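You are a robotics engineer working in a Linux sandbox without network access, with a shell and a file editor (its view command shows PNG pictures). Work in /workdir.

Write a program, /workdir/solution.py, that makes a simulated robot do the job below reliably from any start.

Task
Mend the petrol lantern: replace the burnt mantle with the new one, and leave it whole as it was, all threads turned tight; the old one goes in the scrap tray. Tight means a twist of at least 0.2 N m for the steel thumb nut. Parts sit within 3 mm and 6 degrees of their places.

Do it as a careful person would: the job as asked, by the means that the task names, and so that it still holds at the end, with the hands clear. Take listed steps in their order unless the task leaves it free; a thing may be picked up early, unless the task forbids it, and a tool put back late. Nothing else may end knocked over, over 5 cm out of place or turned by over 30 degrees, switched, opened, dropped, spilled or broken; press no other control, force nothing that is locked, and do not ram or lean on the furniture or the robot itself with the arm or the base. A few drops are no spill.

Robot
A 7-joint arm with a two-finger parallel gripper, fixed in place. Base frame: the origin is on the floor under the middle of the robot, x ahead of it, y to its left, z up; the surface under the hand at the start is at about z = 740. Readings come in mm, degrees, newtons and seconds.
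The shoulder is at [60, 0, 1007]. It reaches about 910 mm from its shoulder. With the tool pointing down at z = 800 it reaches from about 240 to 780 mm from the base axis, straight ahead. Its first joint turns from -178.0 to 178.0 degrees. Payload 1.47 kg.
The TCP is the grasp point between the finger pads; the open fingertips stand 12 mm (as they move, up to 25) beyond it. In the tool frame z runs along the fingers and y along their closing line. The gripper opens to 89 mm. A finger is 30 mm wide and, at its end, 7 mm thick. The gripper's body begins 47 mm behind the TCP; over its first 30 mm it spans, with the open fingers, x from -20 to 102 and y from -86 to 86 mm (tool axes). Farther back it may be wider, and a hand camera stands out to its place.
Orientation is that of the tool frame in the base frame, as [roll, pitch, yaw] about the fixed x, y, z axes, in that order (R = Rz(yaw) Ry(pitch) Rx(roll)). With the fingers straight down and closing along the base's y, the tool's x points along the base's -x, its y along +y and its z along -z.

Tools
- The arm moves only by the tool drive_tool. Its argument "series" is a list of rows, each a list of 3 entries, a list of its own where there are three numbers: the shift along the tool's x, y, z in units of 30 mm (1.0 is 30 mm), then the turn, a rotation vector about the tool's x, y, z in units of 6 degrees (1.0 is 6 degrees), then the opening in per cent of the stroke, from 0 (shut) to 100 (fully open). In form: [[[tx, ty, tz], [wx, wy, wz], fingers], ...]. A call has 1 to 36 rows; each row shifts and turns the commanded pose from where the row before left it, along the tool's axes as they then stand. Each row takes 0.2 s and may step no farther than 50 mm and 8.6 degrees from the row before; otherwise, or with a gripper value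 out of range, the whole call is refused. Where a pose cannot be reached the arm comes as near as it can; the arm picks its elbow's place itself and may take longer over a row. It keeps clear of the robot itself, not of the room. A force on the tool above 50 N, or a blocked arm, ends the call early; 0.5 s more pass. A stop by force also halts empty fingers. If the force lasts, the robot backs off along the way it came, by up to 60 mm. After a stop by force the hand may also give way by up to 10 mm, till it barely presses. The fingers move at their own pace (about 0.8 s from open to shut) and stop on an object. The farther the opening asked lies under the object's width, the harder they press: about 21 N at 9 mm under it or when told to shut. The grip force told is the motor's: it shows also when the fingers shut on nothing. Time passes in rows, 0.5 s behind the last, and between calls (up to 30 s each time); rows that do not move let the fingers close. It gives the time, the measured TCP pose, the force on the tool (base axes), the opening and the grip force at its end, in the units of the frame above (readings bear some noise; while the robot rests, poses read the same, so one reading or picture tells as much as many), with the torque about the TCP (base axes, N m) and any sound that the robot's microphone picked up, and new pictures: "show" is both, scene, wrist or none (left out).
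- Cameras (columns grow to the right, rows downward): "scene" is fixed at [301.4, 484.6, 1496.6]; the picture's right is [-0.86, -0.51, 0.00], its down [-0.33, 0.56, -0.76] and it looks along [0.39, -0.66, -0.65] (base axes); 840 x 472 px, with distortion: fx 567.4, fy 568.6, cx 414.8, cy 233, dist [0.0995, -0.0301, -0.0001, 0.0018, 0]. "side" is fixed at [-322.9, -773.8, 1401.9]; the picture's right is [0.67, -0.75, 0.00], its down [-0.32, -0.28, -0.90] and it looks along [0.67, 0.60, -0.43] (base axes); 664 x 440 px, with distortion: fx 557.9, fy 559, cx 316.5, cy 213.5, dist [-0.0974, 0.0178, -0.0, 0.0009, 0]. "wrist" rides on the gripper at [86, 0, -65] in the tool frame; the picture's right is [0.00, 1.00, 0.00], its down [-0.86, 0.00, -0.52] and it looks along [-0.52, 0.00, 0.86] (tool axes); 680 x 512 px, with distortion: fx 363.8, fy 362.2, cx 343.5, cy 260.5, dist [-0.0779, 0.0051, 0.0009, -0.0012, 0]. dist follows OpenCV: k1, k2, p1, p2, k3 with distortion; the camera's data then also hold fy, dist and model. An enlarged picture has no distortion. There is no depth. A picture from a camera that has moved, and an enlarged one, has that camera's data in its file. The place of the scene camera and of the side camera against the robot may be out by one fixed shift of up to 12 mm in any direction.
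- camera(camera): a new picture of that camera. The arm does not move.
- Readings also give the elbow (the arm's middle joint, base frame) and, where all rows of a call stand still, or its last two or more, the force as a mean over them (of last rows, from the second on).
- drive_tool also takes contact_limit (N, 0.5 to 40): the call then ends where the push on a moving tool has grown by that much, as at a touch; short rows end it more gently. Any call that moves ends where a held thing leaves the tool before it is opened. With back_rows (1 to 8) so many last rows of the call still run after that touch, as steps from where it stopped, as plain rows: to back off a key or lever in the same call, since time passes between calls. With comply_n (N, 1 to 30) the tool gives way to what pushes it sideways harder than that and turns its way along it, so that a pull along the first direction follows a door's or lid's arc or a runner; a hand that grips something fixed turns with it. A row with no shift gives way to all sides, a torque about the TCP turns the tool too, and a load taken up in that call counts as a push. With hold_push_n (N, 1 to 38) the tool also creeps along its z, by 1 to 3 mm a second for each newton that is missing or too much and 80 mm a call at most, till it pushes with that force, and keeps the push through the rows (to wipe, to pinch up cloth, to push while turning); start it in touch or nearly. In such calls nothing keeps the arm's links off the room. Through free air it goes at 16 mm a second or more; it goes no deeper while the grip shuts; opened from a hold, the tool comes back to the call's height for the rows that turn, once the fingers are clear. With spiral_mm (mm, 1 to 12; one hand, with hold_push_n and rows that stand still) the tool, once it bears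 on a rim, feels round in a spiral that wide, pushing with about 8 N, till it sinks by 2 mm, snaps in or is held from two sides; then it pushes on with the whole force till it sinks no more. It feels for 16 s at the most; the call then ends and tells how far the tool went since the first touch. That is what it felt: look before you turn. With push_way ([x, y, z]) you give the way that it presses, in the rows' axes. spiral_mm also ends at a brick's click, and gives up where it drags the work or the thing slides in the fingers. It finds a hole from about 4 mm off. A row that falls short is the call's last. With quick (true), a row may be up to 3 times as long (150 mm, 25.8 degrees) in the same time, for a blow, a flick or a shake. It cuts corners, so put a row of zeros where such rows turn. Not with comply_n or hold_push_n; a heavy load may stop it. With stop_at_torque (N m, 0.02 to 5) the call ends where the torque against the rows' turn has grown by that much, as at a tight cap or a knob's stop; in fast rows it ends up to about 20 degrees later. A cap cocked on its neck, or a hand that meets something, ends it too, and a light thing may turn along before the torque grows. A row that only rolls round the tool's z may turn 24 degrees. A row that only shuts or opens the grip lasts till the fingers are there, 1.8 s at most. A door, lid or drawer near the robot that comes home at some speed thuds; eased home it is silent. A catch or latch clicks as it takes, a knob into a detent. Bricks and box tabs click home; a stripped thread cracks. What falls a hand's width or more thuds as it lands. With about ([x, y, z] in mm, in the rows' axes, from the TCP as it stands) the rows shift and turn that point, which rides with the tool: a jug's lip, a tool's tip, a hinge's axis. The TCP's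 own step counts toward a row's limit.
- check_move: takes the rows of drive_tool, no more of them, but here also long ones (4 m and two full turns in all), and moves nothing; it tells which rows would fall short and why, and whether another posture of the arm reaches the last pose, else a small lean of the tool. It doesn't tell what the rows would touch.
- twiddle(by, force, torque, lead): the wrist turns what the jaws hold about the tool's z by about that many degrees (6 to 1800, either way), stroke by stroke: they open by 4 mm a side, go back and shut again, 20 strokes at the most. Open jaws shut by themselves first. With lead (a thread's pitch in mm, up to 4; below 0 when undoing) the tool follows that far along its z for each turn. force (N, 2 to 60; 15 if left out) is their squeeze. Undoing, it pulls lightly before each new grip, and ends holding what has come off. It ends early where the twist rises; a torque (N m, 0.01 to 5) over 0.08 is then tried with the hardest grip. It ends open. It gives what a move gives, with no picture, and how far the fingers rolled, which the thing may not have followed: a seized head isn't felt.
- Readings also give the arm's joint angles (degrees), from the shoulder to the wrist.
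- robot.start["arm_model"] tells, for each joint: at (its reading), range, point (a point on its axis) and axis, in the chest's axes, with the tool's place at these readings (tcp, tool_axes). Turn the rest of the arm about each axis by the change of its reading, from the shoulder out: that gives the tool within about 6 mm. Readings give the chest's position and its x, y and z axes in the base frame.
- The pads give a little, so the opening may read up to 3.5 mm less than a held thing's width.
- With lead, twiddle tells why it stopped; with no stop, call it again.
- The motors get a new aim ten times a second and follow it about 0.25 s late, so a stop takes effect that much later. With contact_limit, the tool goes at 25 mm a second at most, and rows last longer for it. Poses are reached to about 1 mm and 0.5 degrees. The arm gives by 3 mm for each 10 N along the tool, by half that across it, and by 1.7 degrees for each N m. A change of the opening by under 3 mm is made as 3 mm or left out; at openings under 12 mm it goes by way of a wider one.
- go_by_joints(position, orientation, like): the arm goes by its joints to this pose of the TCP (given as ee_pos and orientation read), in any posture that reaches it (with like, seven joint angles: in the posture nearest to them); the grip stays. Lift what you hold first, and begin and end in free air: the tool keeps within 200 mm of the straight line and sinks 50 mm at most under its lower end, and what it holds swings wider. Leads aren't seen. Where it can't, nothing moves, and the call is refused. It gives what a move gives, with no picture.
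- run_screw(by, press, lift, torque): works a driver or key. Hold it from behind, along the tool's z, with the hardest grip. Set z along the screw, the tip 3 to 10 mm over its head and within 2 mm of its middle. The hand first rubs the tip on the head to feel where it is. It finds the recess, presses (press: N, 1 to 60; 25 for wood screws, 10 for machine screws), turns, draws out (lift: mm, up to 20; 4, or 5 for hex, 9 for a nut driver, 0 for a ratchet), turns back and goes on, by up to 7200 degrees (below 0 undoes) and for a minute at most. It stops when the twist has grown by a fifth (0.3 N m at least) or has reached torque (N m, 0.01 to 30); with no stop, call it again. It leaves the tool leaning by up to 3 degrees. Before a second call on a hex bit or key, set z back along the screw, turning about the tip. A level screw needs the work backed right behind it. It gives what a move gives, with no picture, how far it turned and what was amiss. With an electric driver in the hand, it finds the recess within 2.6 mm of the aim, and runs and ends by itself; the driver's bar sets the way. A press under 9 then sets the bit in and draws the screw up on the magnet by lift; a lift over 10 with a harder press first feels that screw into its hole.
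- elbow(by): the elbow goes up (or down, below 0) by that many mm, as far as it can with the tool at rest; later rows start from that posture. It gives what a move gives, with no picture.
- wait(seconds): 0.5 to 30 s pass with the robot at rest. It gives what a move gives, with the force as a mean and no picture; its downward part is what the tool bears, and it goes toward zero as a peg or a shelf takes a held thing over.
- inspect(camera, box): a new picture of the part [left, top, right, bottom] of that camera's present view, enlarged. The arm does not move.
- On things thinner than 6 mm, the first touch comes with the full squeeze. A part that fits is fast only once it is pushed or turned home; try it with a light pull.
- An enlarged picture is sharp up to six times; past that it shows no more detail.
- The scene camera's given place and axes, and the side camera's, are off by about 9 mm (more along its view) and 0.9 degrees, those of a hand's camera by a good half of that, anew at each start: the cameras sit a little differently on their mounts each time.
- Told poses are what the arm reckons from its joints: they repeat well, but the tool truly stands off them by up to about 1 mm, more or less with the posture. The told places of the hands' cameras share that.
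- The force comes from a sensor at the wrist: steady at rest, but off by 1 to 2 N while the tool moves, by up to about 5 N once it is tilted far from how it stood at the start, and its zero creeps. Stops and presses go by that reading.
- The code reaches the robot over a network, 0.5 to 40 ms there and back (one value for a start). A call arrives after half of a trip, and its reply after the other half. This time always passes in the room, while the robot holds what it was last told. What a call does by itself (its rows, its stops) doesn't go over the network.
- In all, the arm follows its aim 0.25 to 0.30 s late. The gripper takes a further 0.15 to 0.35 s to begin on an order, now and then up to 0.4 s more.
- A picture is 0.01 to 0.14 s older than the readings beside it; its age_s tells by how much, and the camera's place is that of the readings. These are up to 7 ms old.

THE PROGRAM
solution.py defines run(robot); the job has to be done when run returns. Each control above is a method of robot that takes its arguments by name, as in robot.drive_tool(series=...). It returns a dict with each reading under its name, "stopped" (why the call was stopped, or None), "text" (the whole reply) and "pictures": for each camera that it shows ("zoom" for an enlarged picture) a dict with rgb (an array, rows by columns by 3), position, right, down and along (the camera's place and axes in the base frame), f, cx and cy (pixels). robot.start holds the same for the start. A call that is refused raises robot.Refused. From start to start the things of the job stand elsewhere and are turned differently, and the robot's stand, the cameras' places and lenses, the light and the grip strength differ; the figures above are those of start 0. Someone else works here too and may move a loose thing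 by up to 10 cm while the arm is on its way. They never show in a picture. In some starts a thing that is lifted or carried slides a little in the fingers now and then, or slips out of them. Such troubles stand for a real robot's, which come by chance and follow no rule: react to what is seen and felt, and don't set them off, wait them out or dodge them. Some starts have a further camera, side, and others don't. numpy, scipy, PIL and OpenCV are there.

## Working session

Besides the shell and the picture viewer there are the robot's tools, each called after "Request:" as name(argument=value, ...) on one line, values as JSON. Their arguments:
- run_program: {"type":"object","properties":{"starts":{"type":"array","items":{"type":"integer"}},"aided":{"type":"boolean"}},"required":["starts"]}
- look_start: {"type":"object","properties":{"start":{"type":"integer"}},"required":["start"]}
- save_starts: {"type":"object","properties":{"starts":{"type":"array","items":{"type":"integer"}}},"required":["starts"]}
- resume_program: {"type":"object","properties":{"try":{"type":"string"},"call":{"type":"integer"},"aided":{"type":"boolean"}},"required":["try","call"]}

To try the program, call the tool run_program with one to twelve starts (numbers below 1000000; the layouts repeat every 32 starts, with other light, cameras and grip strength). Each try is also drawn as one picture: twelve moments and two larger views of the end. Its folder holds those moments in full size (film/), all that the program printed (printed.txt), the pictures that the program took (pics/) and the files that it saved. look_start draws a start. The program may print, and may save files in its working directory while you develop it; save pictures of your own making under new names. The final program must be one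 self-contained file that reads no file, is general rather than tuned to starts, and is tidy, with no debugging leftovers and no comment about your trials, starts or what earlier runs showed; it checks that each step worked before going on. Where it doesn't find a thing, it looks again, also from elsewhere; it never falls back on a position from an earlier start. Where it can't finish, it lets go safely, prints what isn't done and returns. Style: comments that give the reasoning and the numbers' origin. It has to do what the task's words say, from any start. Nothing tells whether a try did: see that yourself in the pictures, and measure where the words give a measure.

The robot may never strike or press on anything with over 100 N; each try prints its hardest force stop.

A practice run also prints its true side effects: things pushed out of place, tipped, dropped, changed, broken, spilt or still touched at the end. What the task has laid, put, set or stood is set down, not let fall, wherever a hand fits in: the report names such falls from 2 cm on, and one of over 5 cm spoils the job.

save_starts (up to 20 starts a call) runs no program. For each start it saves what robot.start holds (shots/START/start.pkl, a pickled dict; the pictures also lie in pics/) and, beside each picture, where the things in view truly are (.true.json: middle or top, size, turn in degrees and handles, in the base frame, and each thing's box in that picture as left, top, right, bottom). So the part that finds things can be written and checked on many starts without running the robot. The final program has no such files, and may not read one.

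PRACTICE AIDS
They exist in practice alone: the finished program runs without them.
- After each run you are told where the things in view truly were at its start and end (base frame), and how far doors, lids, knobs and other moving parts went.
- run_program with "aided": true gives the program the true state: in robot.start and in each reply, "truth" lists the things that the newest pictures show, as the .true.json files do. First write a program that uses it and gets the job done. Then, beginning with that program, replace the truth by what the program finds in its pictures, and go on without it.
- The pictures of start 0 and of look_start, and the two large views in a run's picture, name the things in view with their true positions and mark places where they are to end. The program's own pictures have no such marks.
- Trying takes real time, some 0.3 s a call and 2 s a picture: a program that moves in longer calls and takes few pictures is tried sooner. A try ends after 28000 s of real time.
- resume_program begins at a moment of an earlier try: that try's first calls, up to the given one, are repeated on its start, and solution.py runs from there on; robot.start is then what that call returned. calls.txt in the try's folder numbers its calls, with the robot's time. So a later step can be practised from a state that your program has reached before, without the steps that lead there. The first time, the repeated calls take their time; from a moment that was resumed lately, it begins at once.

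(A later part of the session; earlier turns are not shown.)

```bash
cd /workdir && cat dev/hooks.py dev/build.sh dev/t13.py dev/sumry.py dev/drop.sh; python3 dev/sumry.py 021 | cut -c1-220
```

```text
# ---- development hooks (not part of the final program)
import sys as _sys, pickle as _pickle, traceback as _tb, time as _time
np.set_printoptions(suppress=True, precision=2, linewidth=200)
_SEEN = {}; _LOG = []; _TXT = []; _N = [0]; _T = [0.0]
def _who():
    f = _sys._getframe(2); n = []
    while f:
        if f.f_code.co_name[0] not in '_<' and f.f_code.co_name not in ('run', 'drive', 'match') and f.f_code.co_filename == _who.__code__.co_filename: n.append(f.f_code.co_name)
        f = f.f_back
    return '<'.join(n[:3])
def _say(*a): _TXT.append(f"{_T[0]:6.1f} " + ' '.join(str(x) for x in a))
class _Robot:
    def __init__(s, r): s._r = r; s.start = r.start; s.Refused = r.Refused
    def __getattr__(s, k):
        def call(**kw):
            try: r = getattr(s._r, k)(**kw)
            except s.Refused as e: _say('REFUSED', k, _who(), str(e)[:200]); raise
            _T[0] = r.get('t', _T[0])
            if 'ee_pos' in r:
                ex = {a: b for a, b in r.items() if a.startswith(('out of', 'sound', 'heard'))}
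                lim = {a: b for a, b in kw.items() if a not in ('series', 'position', 'orientation', 'like')}
                _say('<'.join(_who().split('<')[:2]), len(kw.get('series', [])), list(lim.values()) or '', *r['ee_pos'], '/', *r['orientation'], 'F', *r['force'], 'M', r['moment'][2], 'w', r['gripper_width'], 'q', ','.join(str(round(q)) for q in r['joint angles']), (r['stopped'] or '').replace('stopped in row', 'STOP').replace('the force on the tool changed by as much as was ask', 'limit')[:50], ex or '', [l for l in r['text'].split('\n') if 'sound' in l or 'hear' in l] or '')
            for t in r.get('truth') or []:
                if 'centre' in t:
                    nm = t['name'].split()[-1] if 'mantle' not in t['name'] else t['name']; v = (tuple(int(c) for c in t['centre']), int(t['yaw']), int(t['tilt']))
                    old = _SEEN.setdefault(nm, [])
                    if v not in old[-(3 if nm == 'nut' else 1):]: _TXT[-1] += f' | {nm} {v[0]} y{v[1]} t{v[2]}'
                    if v in old: old.remove(v)
                    old.append(v)
            return r
        return call
_look = Hand.look
def _look2(s, *a, **k):
    p = _look(s, *a, **k); _N[0] += 1; p.n = _N[0]; _say('PIC', p.n)
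    _LOG.append(('pic', p.n, _who(), (s.pose.pos, s.pose.rot), (s.mount.pos, s.mount.rot), s.width, s.wood)); return p
Hand.look = _look2
_refine = refine
def refine(picture, shape, pose, freedom, *a, **k):
    share, p = _refine(picture, shape, pose, freedom, *a, **k)
    name = next((n for n in ('NUT', 'HOOD', 'GLOBE', 'MANTLE') if globals()[n] is shape), 'LANTERN')
    _say('FIT', getattr(picture, 'n', 0), name, f'{share:.2f}', p.pos, f'yaw {p.yaw:.1f} lean {p.lean:.1f}', _who())
    _LOG.append(('fit', getattr(picture, 'n', 0), name, _who(), share, (p.pos, p.rot), (picture.camera.pos, picture.camera.rot), ([(m[0], q, c) for m, q, c in shape.bodies], shape.lines, shape.glass), np.packbits(picture.covered)))
    return share, p
_choose = Job.choose
def _choose2(s, part, poses, dislike):
    c, i = _choose(s, part, poses, dislike); p = poses[i]
    _say('CHOOSE', part.name, f'{c:.1f} of it dislike {dislike[i]:.1f}', p.pos, 'rel %.0f tilt %.0f' % (wrap(tool_yaw(p.rot) - azimuth(p.pos)), np.degrees(np.arccos(min(1, -p.rot[2, 2])))), _who()); return c, i
Job.choose = _choose2
_init = Job.__init__
def _init2(s, *a): _init(s, *a); _JOB.append(s)
_JOB = []; Job.__init__ = _init2
_run = run
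def run(robot):
    try: _run(_Robot(robot))
    except Exception: print(_tb.format_exc()[-700:])
    j = _JOB[0]; _LOG.append(('map', 0, j.table and (j.table.middle, np.packbits(j.table.bare))))
    open('trace.txt', 'w').write('\n'.join(_TXT)); _pickle.dump(_LOG, open('log.pkl', 'wb'))
#!/bin/bash
cd /workdir; cat src/[a-f]_*.py > solution.py; [ "$1" = final ] || cat dev/hooks.py >> solution.py; python3 -m py_compile solution.py && wc -l solution.py; rm -rf __pycache__
import sys; A=sys.argv[1:]; sys.argv=sys.argv[:1]
exec(open('/workdir/dev/ov.py').read())
import re
S=dict(NUT=NUT,HOOD=HOOD,GLOBE=GLOBE,MANTLE=MANTLE)
def region(p,shape,pose):
    m=p.outline(shape,pose); d=cv2.distanceTransform(1-m,cv2.DIST_L2,3)/p.scale(pose.pos)
    t=p.tints(); ins=(m>0)&(p.covered==0); band=(d>1.5)&(d<7)&(p.covered==0)
    dev=np.hypot(t[...,1],2*t[...,0])
    return [np.mean(dev[ins]>th)-np.mean(dev[band]>th) for th in (.1,.15,.2)], np.median(t[ins],0), np.median(t[band],0)
for run in A:
    log=getlog(run); best={}
    for e in log:
        if e[0]=='fit' and e[3].startswith('find_on_table'):
            if e[1] not in best or e[4]>best[e[1]][4]: best[e[1]]=e
    for n,e in list(best.items())[:int(os.environ.get('N',99))]:
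        p=getpic(run,n,log); p.camera=Pose(*e[6]); p.covered=np.unpackbits(e[8])[:p.covered.size].reshape(p.covered.shape)
        pose=Pose(*e[5]); sh,q=refine(p,S[e[2]],pose,(3,3,.3,0,0,2))
        r,a,b=region(p,S[e[2]],q)
        print(run[-2:],n,e[2],'seek' if 'seek' in e[3] else 'near',f'l{pose.lean:.0f} {e[4]:.2f}>{sh:.2f} d{length(q.pos-pose.pos):.1f}',np.round(pose.pos[:2]).astype(int),np.round(r,2),np.round(a[1:],2),np.round(b[1:],2))
import sys,re,glob
for d in sorted(sum([glob.glob(f'/workdir/runs/{a}*') for a in sys.argv[1:]],[])):
    L=open(d+'/trace.txt').read().split('\n'); ev=[]; low={}
    for i,l in enumerate(L):
        t=l[:6].strip()
        if 'out of reach' in l: ev.append(f"{t} SHORT {l.split()[1]}")
        if 'REFUSED' in l: ev.append(f'{t} REFUSED')
        if 'left the tool' in l or 'left the' in l: ev.append(f"{t} DROP")
        if 'STOP' in l and not re.search('lower|unscrew|screw_on',l): ev.append(f"{t} stop {l[6:].split()[0]}")
        m=re.search(r'FIT (\d+) (\w+) ([\d.]+) .* lean ([\d.]+) (\S+)',l)
        if m:
            who=m[5].split('<')
            if who[0]=='find_on_table' and i+1<len(L) and f'FIT {m[1]} ' in L[i+1]: continue
            if who[0]=='find_on_table' and who[1]=='seek' and who[2]!='find_mantle': ev.append(f"{t} seek {m[2]} p{m[1]} {m[3]}")
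            if who[0]=='measure_held': low.setdefault('ins '+m[2],[]).append(m[3][1:])
            elif float(m[3])<.55: ev.append(f"{t} low {m[2]} p{m[1]} {m[3]} {who[0]}")
        if 'sound' in l: ev.append(t+' '+l[l.index('sound'):][:40])
    print(d.split('/')[-1],'; '.join(ev[:14]),'|',' '.join(k+':'+'/'.join(v[:8]) for k,v in low.items()))
#!/bin/bash
# dev/drop.sh RUN before after
f=/workdir/runs/$1/trace.txt
for n in $(grep -n "left the" $f | cut -d: -f1); do sed -n "$((n-${2:-2})),$((n+${3:-10}))p" $f | grep -v PIC | sed 's/ F .* w / w /; s/ q [-0-9,]*//; s/take_from_table/tft/g; s/the held thing left the tool; the commande/DROP/; s/find_on_table/fot/; s/find_dropped/fd/' | cut -c1-190; done
021_start10 11.6 low LANTERN p6 0.53 find_lantern; 33.0 low LANTERN p7 0.48 calibrate; 211.1 low NUT p30 0.19 centre_on; 219.8 low LANTERN p31 0.18 sight_lantern; 318.0 low LANTERN p40 0.53 sight_lantern; 523.1 DROP; 523
021_start11 406.3 low GLOBE p43 0.10 find_on_table; 410.7 seek GLOBE p44 0.71; 410.7 seek GLOBE p45 0.71 | ins MANTLE:.80/.80 ins GLOBE:.74/.76 ins HOOD:.77/.76 ins NUT:.86/.83/.84/.84/.88/.87
021_start12  | ins MANTLE:.82/.80/.82/.82/.78/.81/.46/.77 ins GLOBE:.61/.51 ins HOOD:.75/.75 ins NUT:.83/.73/.80/.80
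021_start15 489.1 DROP; 489.1 stop move<rise; 493.7 seek HOOD p53 0.93; 493.7 seek HOOD p54 0.90 | ins MANTLE:.84/.85 ins GLOBE:.61/.38 ins HOOD:.82/.84 ins NUT:.90/.91/.91/.89
021_start16  | ins MANTLE:.83/.81 ins GLOBE:.54/.51 ins HOOD:.79/.77 ins NUT:.92/.92/.86/.88/.50/.87
021_start17  | ins MANTLE:.71/.77 ins GLOBE:.55/.52 ins HOOD:.85/.87 ins NUT:.83/.83/.80/.80/.84/.86
021_start19 10.7 low LANTERN p6 0.41 find_lantern | ins MANTLE:.80/.82/.76/.79/.76/.77/.72/.79 ins GLOBE:.59/.63 ins HOOD:.80/.81 ins NUT:.82/.81/.79/.81/.78/.87
021_start20 448.2 low HOOD p47 0.18 find_on_table; 454.8 seek HOOD p48 0.91; 454.8 seek HOOD p49 0.90 | ins MANTLE:.78/.80 ins GLOBE:.71/.77 ins HOOD:.77/.82 ins NUT:.85/.64/.76/.89/.90/.90
021_start21  | ins MANTLE:.72/.70 ins GLOBE:.61/.44 ins HOOD:.69/.73 ins NUT:.89/.65/.89/.90
021_start4 299.9 DROP; 299.9 stop shift<lift_out | ins MANTLE:.72/.74/.74/.79 ins GLOBE:.74/.56 ins HOOD:.76/.74 ins NUT:.87/.89/.87/.87
021_start6 327.6 DROP; 327.6 stop move<rise; 330.9 low GLOBE p37 0.13 find_on_lantern; 334.1 seek GLOBE p38 0.27; 334.1 low GLOBE p38 0.27 find_on_table; 346.0 seek GLOBE p39 0.36; 346.0 low GLOBE p39 0.36 find_on_table;
021_start9 411.9 seek MANTLE p43 0.82; 411.9 seek MANTLE p44 0.78 | ins MANTLE:.82/.78 ins GLOBE:.56/.56 ins HOOD:.79/.82 ins NUT:.85/.83/.85/.86
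```

```bash
cd /workdir && awk '$1>=190 && $1<=240' runs/021_start10/trace.txt | grep -v PIC | sed 's/ q [-0-9,]*//' | cut -c1-230 | head -50; ls runs/021_start10; cat runs/021_start10/printed.txt
```

```text
 190.7 move<settle 3  440.2 -517.4 968.2 / 179.9 0.0 166.7 F -0.1 0.7 0.1 M 0.01 w 32.4   
 191.9 grip<close_on 1  440.3 -517.0 968.2 / 179.9 0.0 166.7 F -0.1 1.8 0.0 M 0.01 w 24.8   
 195.0 roll<unscrew 13  440.1 -517.3 968.9 / 179.8 0.2 96.9 F -0.2 0.2 2.5 M 0.03 w 24.8    | nut (440, -517, 943) y28 t0
 196.4 grip<centre_on 1  440.3 -517.3 967.9 / 179.8 0.2 96.8 F -0.4 0.0 0.0 M 0.0 w 31.7   
 199.6 roll<centre_on 13  440.8 -517.2 967.9 / -179.9 0.1 167.7 F -0.1 0.1 -0.1 M 0.0 w 31.7   
 199.6 FIT 29 NUT 0.58 [ 443.79 -517.89  930.96] yaw -10.4 lean 0.0 centre_on<unscrew<take_off
 200.8 move<settle 3  443.5 -517.6 966.2 / -179.9 0.1 167.8 F -0.5 0.2 -0.1 M 0.0 w 31.7   
 202.0 move<settle 3  443.9 -517.6 966.6 / -179.9 0.1 167.8 F -0.1 0.4 -0.2 M 0.0 w 31.7   
 203.1 grip<close_on 1  443.9 -517.6 966.6 / -179.9 0.1 167.8 F -0.4 0.5 -0.1 M 0.0 w 24.5   
 206.4 roll<unscrew 13  447.4 -516.9 967.7 / 179.6 0.4 98.2 F 4.9 -0.9 -0.1 M -0.04 w 24.5    | lantern (396, -504, 843) y169 t0 | globe (396, -503, 886) y169 t0 | hood (395, -503, 953) y169 t0 | nut (447, -513, 944) y-40 t0 | bur
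 208.0 grip<centre_on 1  447.3 -516.7 967.7 / 179.7 0.5 98.2 F -0.2 0.4 -0.2 M 0.0 w 32.4    | globe (397, -503, 886) y169 t0 | hood (397, -503, 953) y169 t0 | nut (449, -513, 943) y-39 t0 | burnt mantle (396, -504, 882) y169 t0
 211.1 roll<centre_on 13  444.4 -517.1 965.7 / 179.8 -0.3 168.3 F 0.2 2.2 -0.7 M 0.0 w 32.8    | globe (397, -504, 886) y169 t0 | hood (396, -503, 953) y169 t0 | nut (448, -513, 943) y-146 t0
 211.1 FIT 30 NUT 0.19 [ 442.56 -516.43  931.33] yaw -10.4 lean 0.0 centre_on<unscrew<take_off
 212.8 shift<centre_on 5  444.1 -517.8 1005.8 / -180.0 -0.2 168.4 F -0.2 0.5 -0.1 M 0.0 w 32.4    | lantern (397, -504, 843) y169 t0 | nut (449, -514, 943) y-146 t0
 213.9 grip<reach_into_lantern 1  444.1 -517.8 1005.8 / -180.0 -0.2 168.4 F -0.3 0.3 -0.2 M 0.0 w 40.3   
 215.2 move<rise 3  431.5 -501.0 1079.3 / -180.0 -0.2 168.3 F -0.3 0.2 -0.3 M 0.0 w 40.3   
 218.7 travel<reach_into_lantern 0  429.5 -503.5 1079.8 / 179.8 0.2 -45.2 F -0.3 0.2 -0.5 M -0.01 w 40.3   
 219.8 move<travel 3  440.2 -516.7 1005.8 / 179.8 0.2 -45.3 F -0.3 0.3 -0.2 M 0.0 w 40.3   
 219.8 FIT 31 LANTERN 0.18 [ 391.47 -502.56  739.94] yaw -10.8 lean 0.0 sight_lantern<reach_into_lantern<centre_on
 221.3 move<rise 3  429.7 -502.2 1080.1 / 179.8 0.1 -45.3 F -0.1 0.4 -0.3 M 0.0 w 40.3   
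 223.0 travel<look_down_on 0  387.1 -507.3 1149.8 / -179.8 -31.0 -57.4 F 0.0 0.3 -0.3 M -0.01 w 40.3   
 223.9 travel<look_down_on 0  387.9 -507.3 1130.3 / -179.9 -30.9 -57.4 F -0.2 0.0 -0.1 M 0.02 w 40.3   
 223.9 FIT 33 LANTERN 0.65 [ 395.28 -503.69  742.18] yaw -10.8 lean 0.0 find_lantern<seek_lantern<reach_into_lantern
 227.9 grip<reach_into_lantern 1  388.0 -507.3 1130.3 / -179.8 -30.9 -57.4 F -0.2 0.1 -0.2 M 0.01 w 40.3   
 229.7 travel<reach_into_lantern 0  435.7 -498.2 1080.1 / 179.8 -0.1 -45.9 F -0.6 0.0 0.4 M 0.01 w 40.3   
 230.9 move<travel 3  447.3 -513.0 1006.4 / 179.7 0.0 -45.9 F -0.2 0.6 0.4 M -0.01 w 40.3   
 230.9 FIT 34 LANTERN 0.61 [ 395.68 -503.48  740.37] yaw -10.4 lean 0.0 sight_lantern<reach_into_lantern<centre_on
 233.5 move<reach_into_lantern 9 [4] 447.6 -512.9 966.1 / 179.7 0.0 -45.9 F 0.1 0.4 0.1 M 0.0 w 40.3   
 234.8 grip<centre_on 1  447.6 -512.9 966.2 / -179.9 0.3 -45.9 F 0.0 0.1 -0.2 M 0.0 w 32.4   
 236.8 roll<centre_on 7  446.8 -513.4 965.9 / 179.9 0.1 161.3 F -0.5 0.4 -0.2 M 0.0 w 32.4   
 236.8 FIT 35 NUT 0.84 [ 448.63 -513.84  934.48] yaw -10.4 lean 0.0 centre_on<unscrew<take_off
 238.0 move<settle 3  449.0 -513.8 970.2 / 179.8 0.0 161.2 F -0.2 -0.3 -0.2 M 0.0 w 32.4   
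 239.2 grip<close_on 1  448.9 -513.9 970.2 / 179.9 0.1 161.2 F -0.3 -0.6 -0.2 M 0.0 w 24.8   
calls.txt
film
film.png
log.pkl
pics
printed.txt
solution.py
trace.txt
The nut slipped out of the fingers.
Stopped: the nut is not to be found. Not done: screw the first nut on; screw the second nut on; put the lantern back in its place; check the lantern.
```

```bash
cd /workdir && cat dev/ov.py; for r in runs/0[12]*; do n=$(grep -c "left the" $r/trace.txt 2>/dev/null); [ "$n" != "0" ] && [ -n "$n" ] && echo $r $n $(grep "left the" $r/trace.txt | awk '{print $1,$2}' | tr '\n' ' '); done
```

```text
# overlay of logged fits: python3 dev/ov.py RUN cols n1 n2 ... (n or n:raw)
exec(open('/workdir/dev/vis.py').read())
def files(run):
    fs=sorted(glob.glob(f'/workdir/runs/{run}/pics/*.png'),key=lambda f:int(os.path.basename(f).split('_')[0]))
    return [f[:-4] for f in fs if not os.path.basename(f).startswith('000') and ('wrist' in f or 'zoom' in f)]
def getlog(run): return pickle.load(open(f'/workdir/runs/{run}/log.pkl','rb'))
def getpic(run,n,log=None):
    log=log or getlog(run); e=next(e for e in log if e[0]=='pic' and e[1]==n)
    p=Picture(load(files(run)[n-1]),Pose(*e[3])@Pose(*e[4]),e[6]); p.tool=Pose(*e[3]); p.width=e[5]; p.who=e[2]; return p
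if __name__=='__main__' and len(sys.argv)>2:
    run=sys.argv[1]; log=getlog(run); ims=[]
    for a in sys.argv[3:]:
        n=int(a.split(':')[0]); p=getpic(run,n,log); items=[]
        fits=[e for e in log if e[0]=='fit' and e[1]==n]
        if ':' in a and a.split(':')[1]!='raw': fits=[fits[int(k)] for k in a.split(':')[1].split(',')]
        if a.endswith('raw'): fits=[]
        for e in fits:
            p.camera=Pose(*e[6]); p.covered=np.unpackbits(e[8])[:p.covered.size].reshape(p.covered.shape)
            items.append((Shape(*e[7]),Pose(*e[5])))
        im=draw(p,items); cv2.putText(im,f'{n} '+' '.join(f'{e[2][:3]} {e[4]:.2f}' for e in fits),(5,22),0,.7,(0,255,255),2); ims.append(im)
    c=int(sys.argv[2]); sheet(ims,c,min(960,1800//c))
runs/019_start24 1 289.5 move<rise
runs/020_start24 1 572.6 move<rise
runs/021_start10 1 523.1 shift<take_from_table
runs/021_start15 1 489.1 move<rise
runs/021_start4 1 299.9 shift<lift_out
runs/021_start6 1 327.6 move<rise
```

```bash
cd /workdir && awk '$1>=120 && $1<=200' runs/021_start10/trace.txt | grep FIT | cut -c1-120; python3 dev/ov.py 021_start10 3 28 29 30
```

```text
 124.4 FIT 22 NUT 0.91 [ 335.84 -497.56  937.18] yaw -10.0 lean 0.0 centre_on<unscrew<take_off
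 139.5 FIT 23 NUT 0.91 [ 335.53 -497.11  938.26] yaw -10.0 lean 0.0 centre_on<unscrew<take_off
 170.0 FIT 24 LANTERN 0.73 [ 387.85 -507.29  740.07] yaw -10.4 lean 0.0 sight_lantern<reach_into_lantern<unscrew
 175.9 FIT 25 NUT 0.92 [ 440.45 -516.63  932.48] yaw 0.0 lean 0.0 sight_nut<sight_nut_in_jaws<unscrew
 178.1 FIT 26 NUT 0.86 [ 439.74 -516.66  932.53] yaw 0.0 lean 0.0 sight_nut<sight_nut_in_jaws<unscrew
 179.7 FIT 27 NUT 0.86 [ 439.85 -516.74  932.11] yaw -10.4 lean 0.0 centre_on<unscrew<take_off
 188.3 FIT 28 NUT 0.85 [ 440.3  -517.12  932.6 ] yaw -10.4 lean 0.0 centre_on<unscrew<take_off
 199.6 FIT 29 NUT 0.58 [ 443.79 -517.89  930.96] yaw -10.4 lean 0.0 centre_on<unscrew<take_off
```

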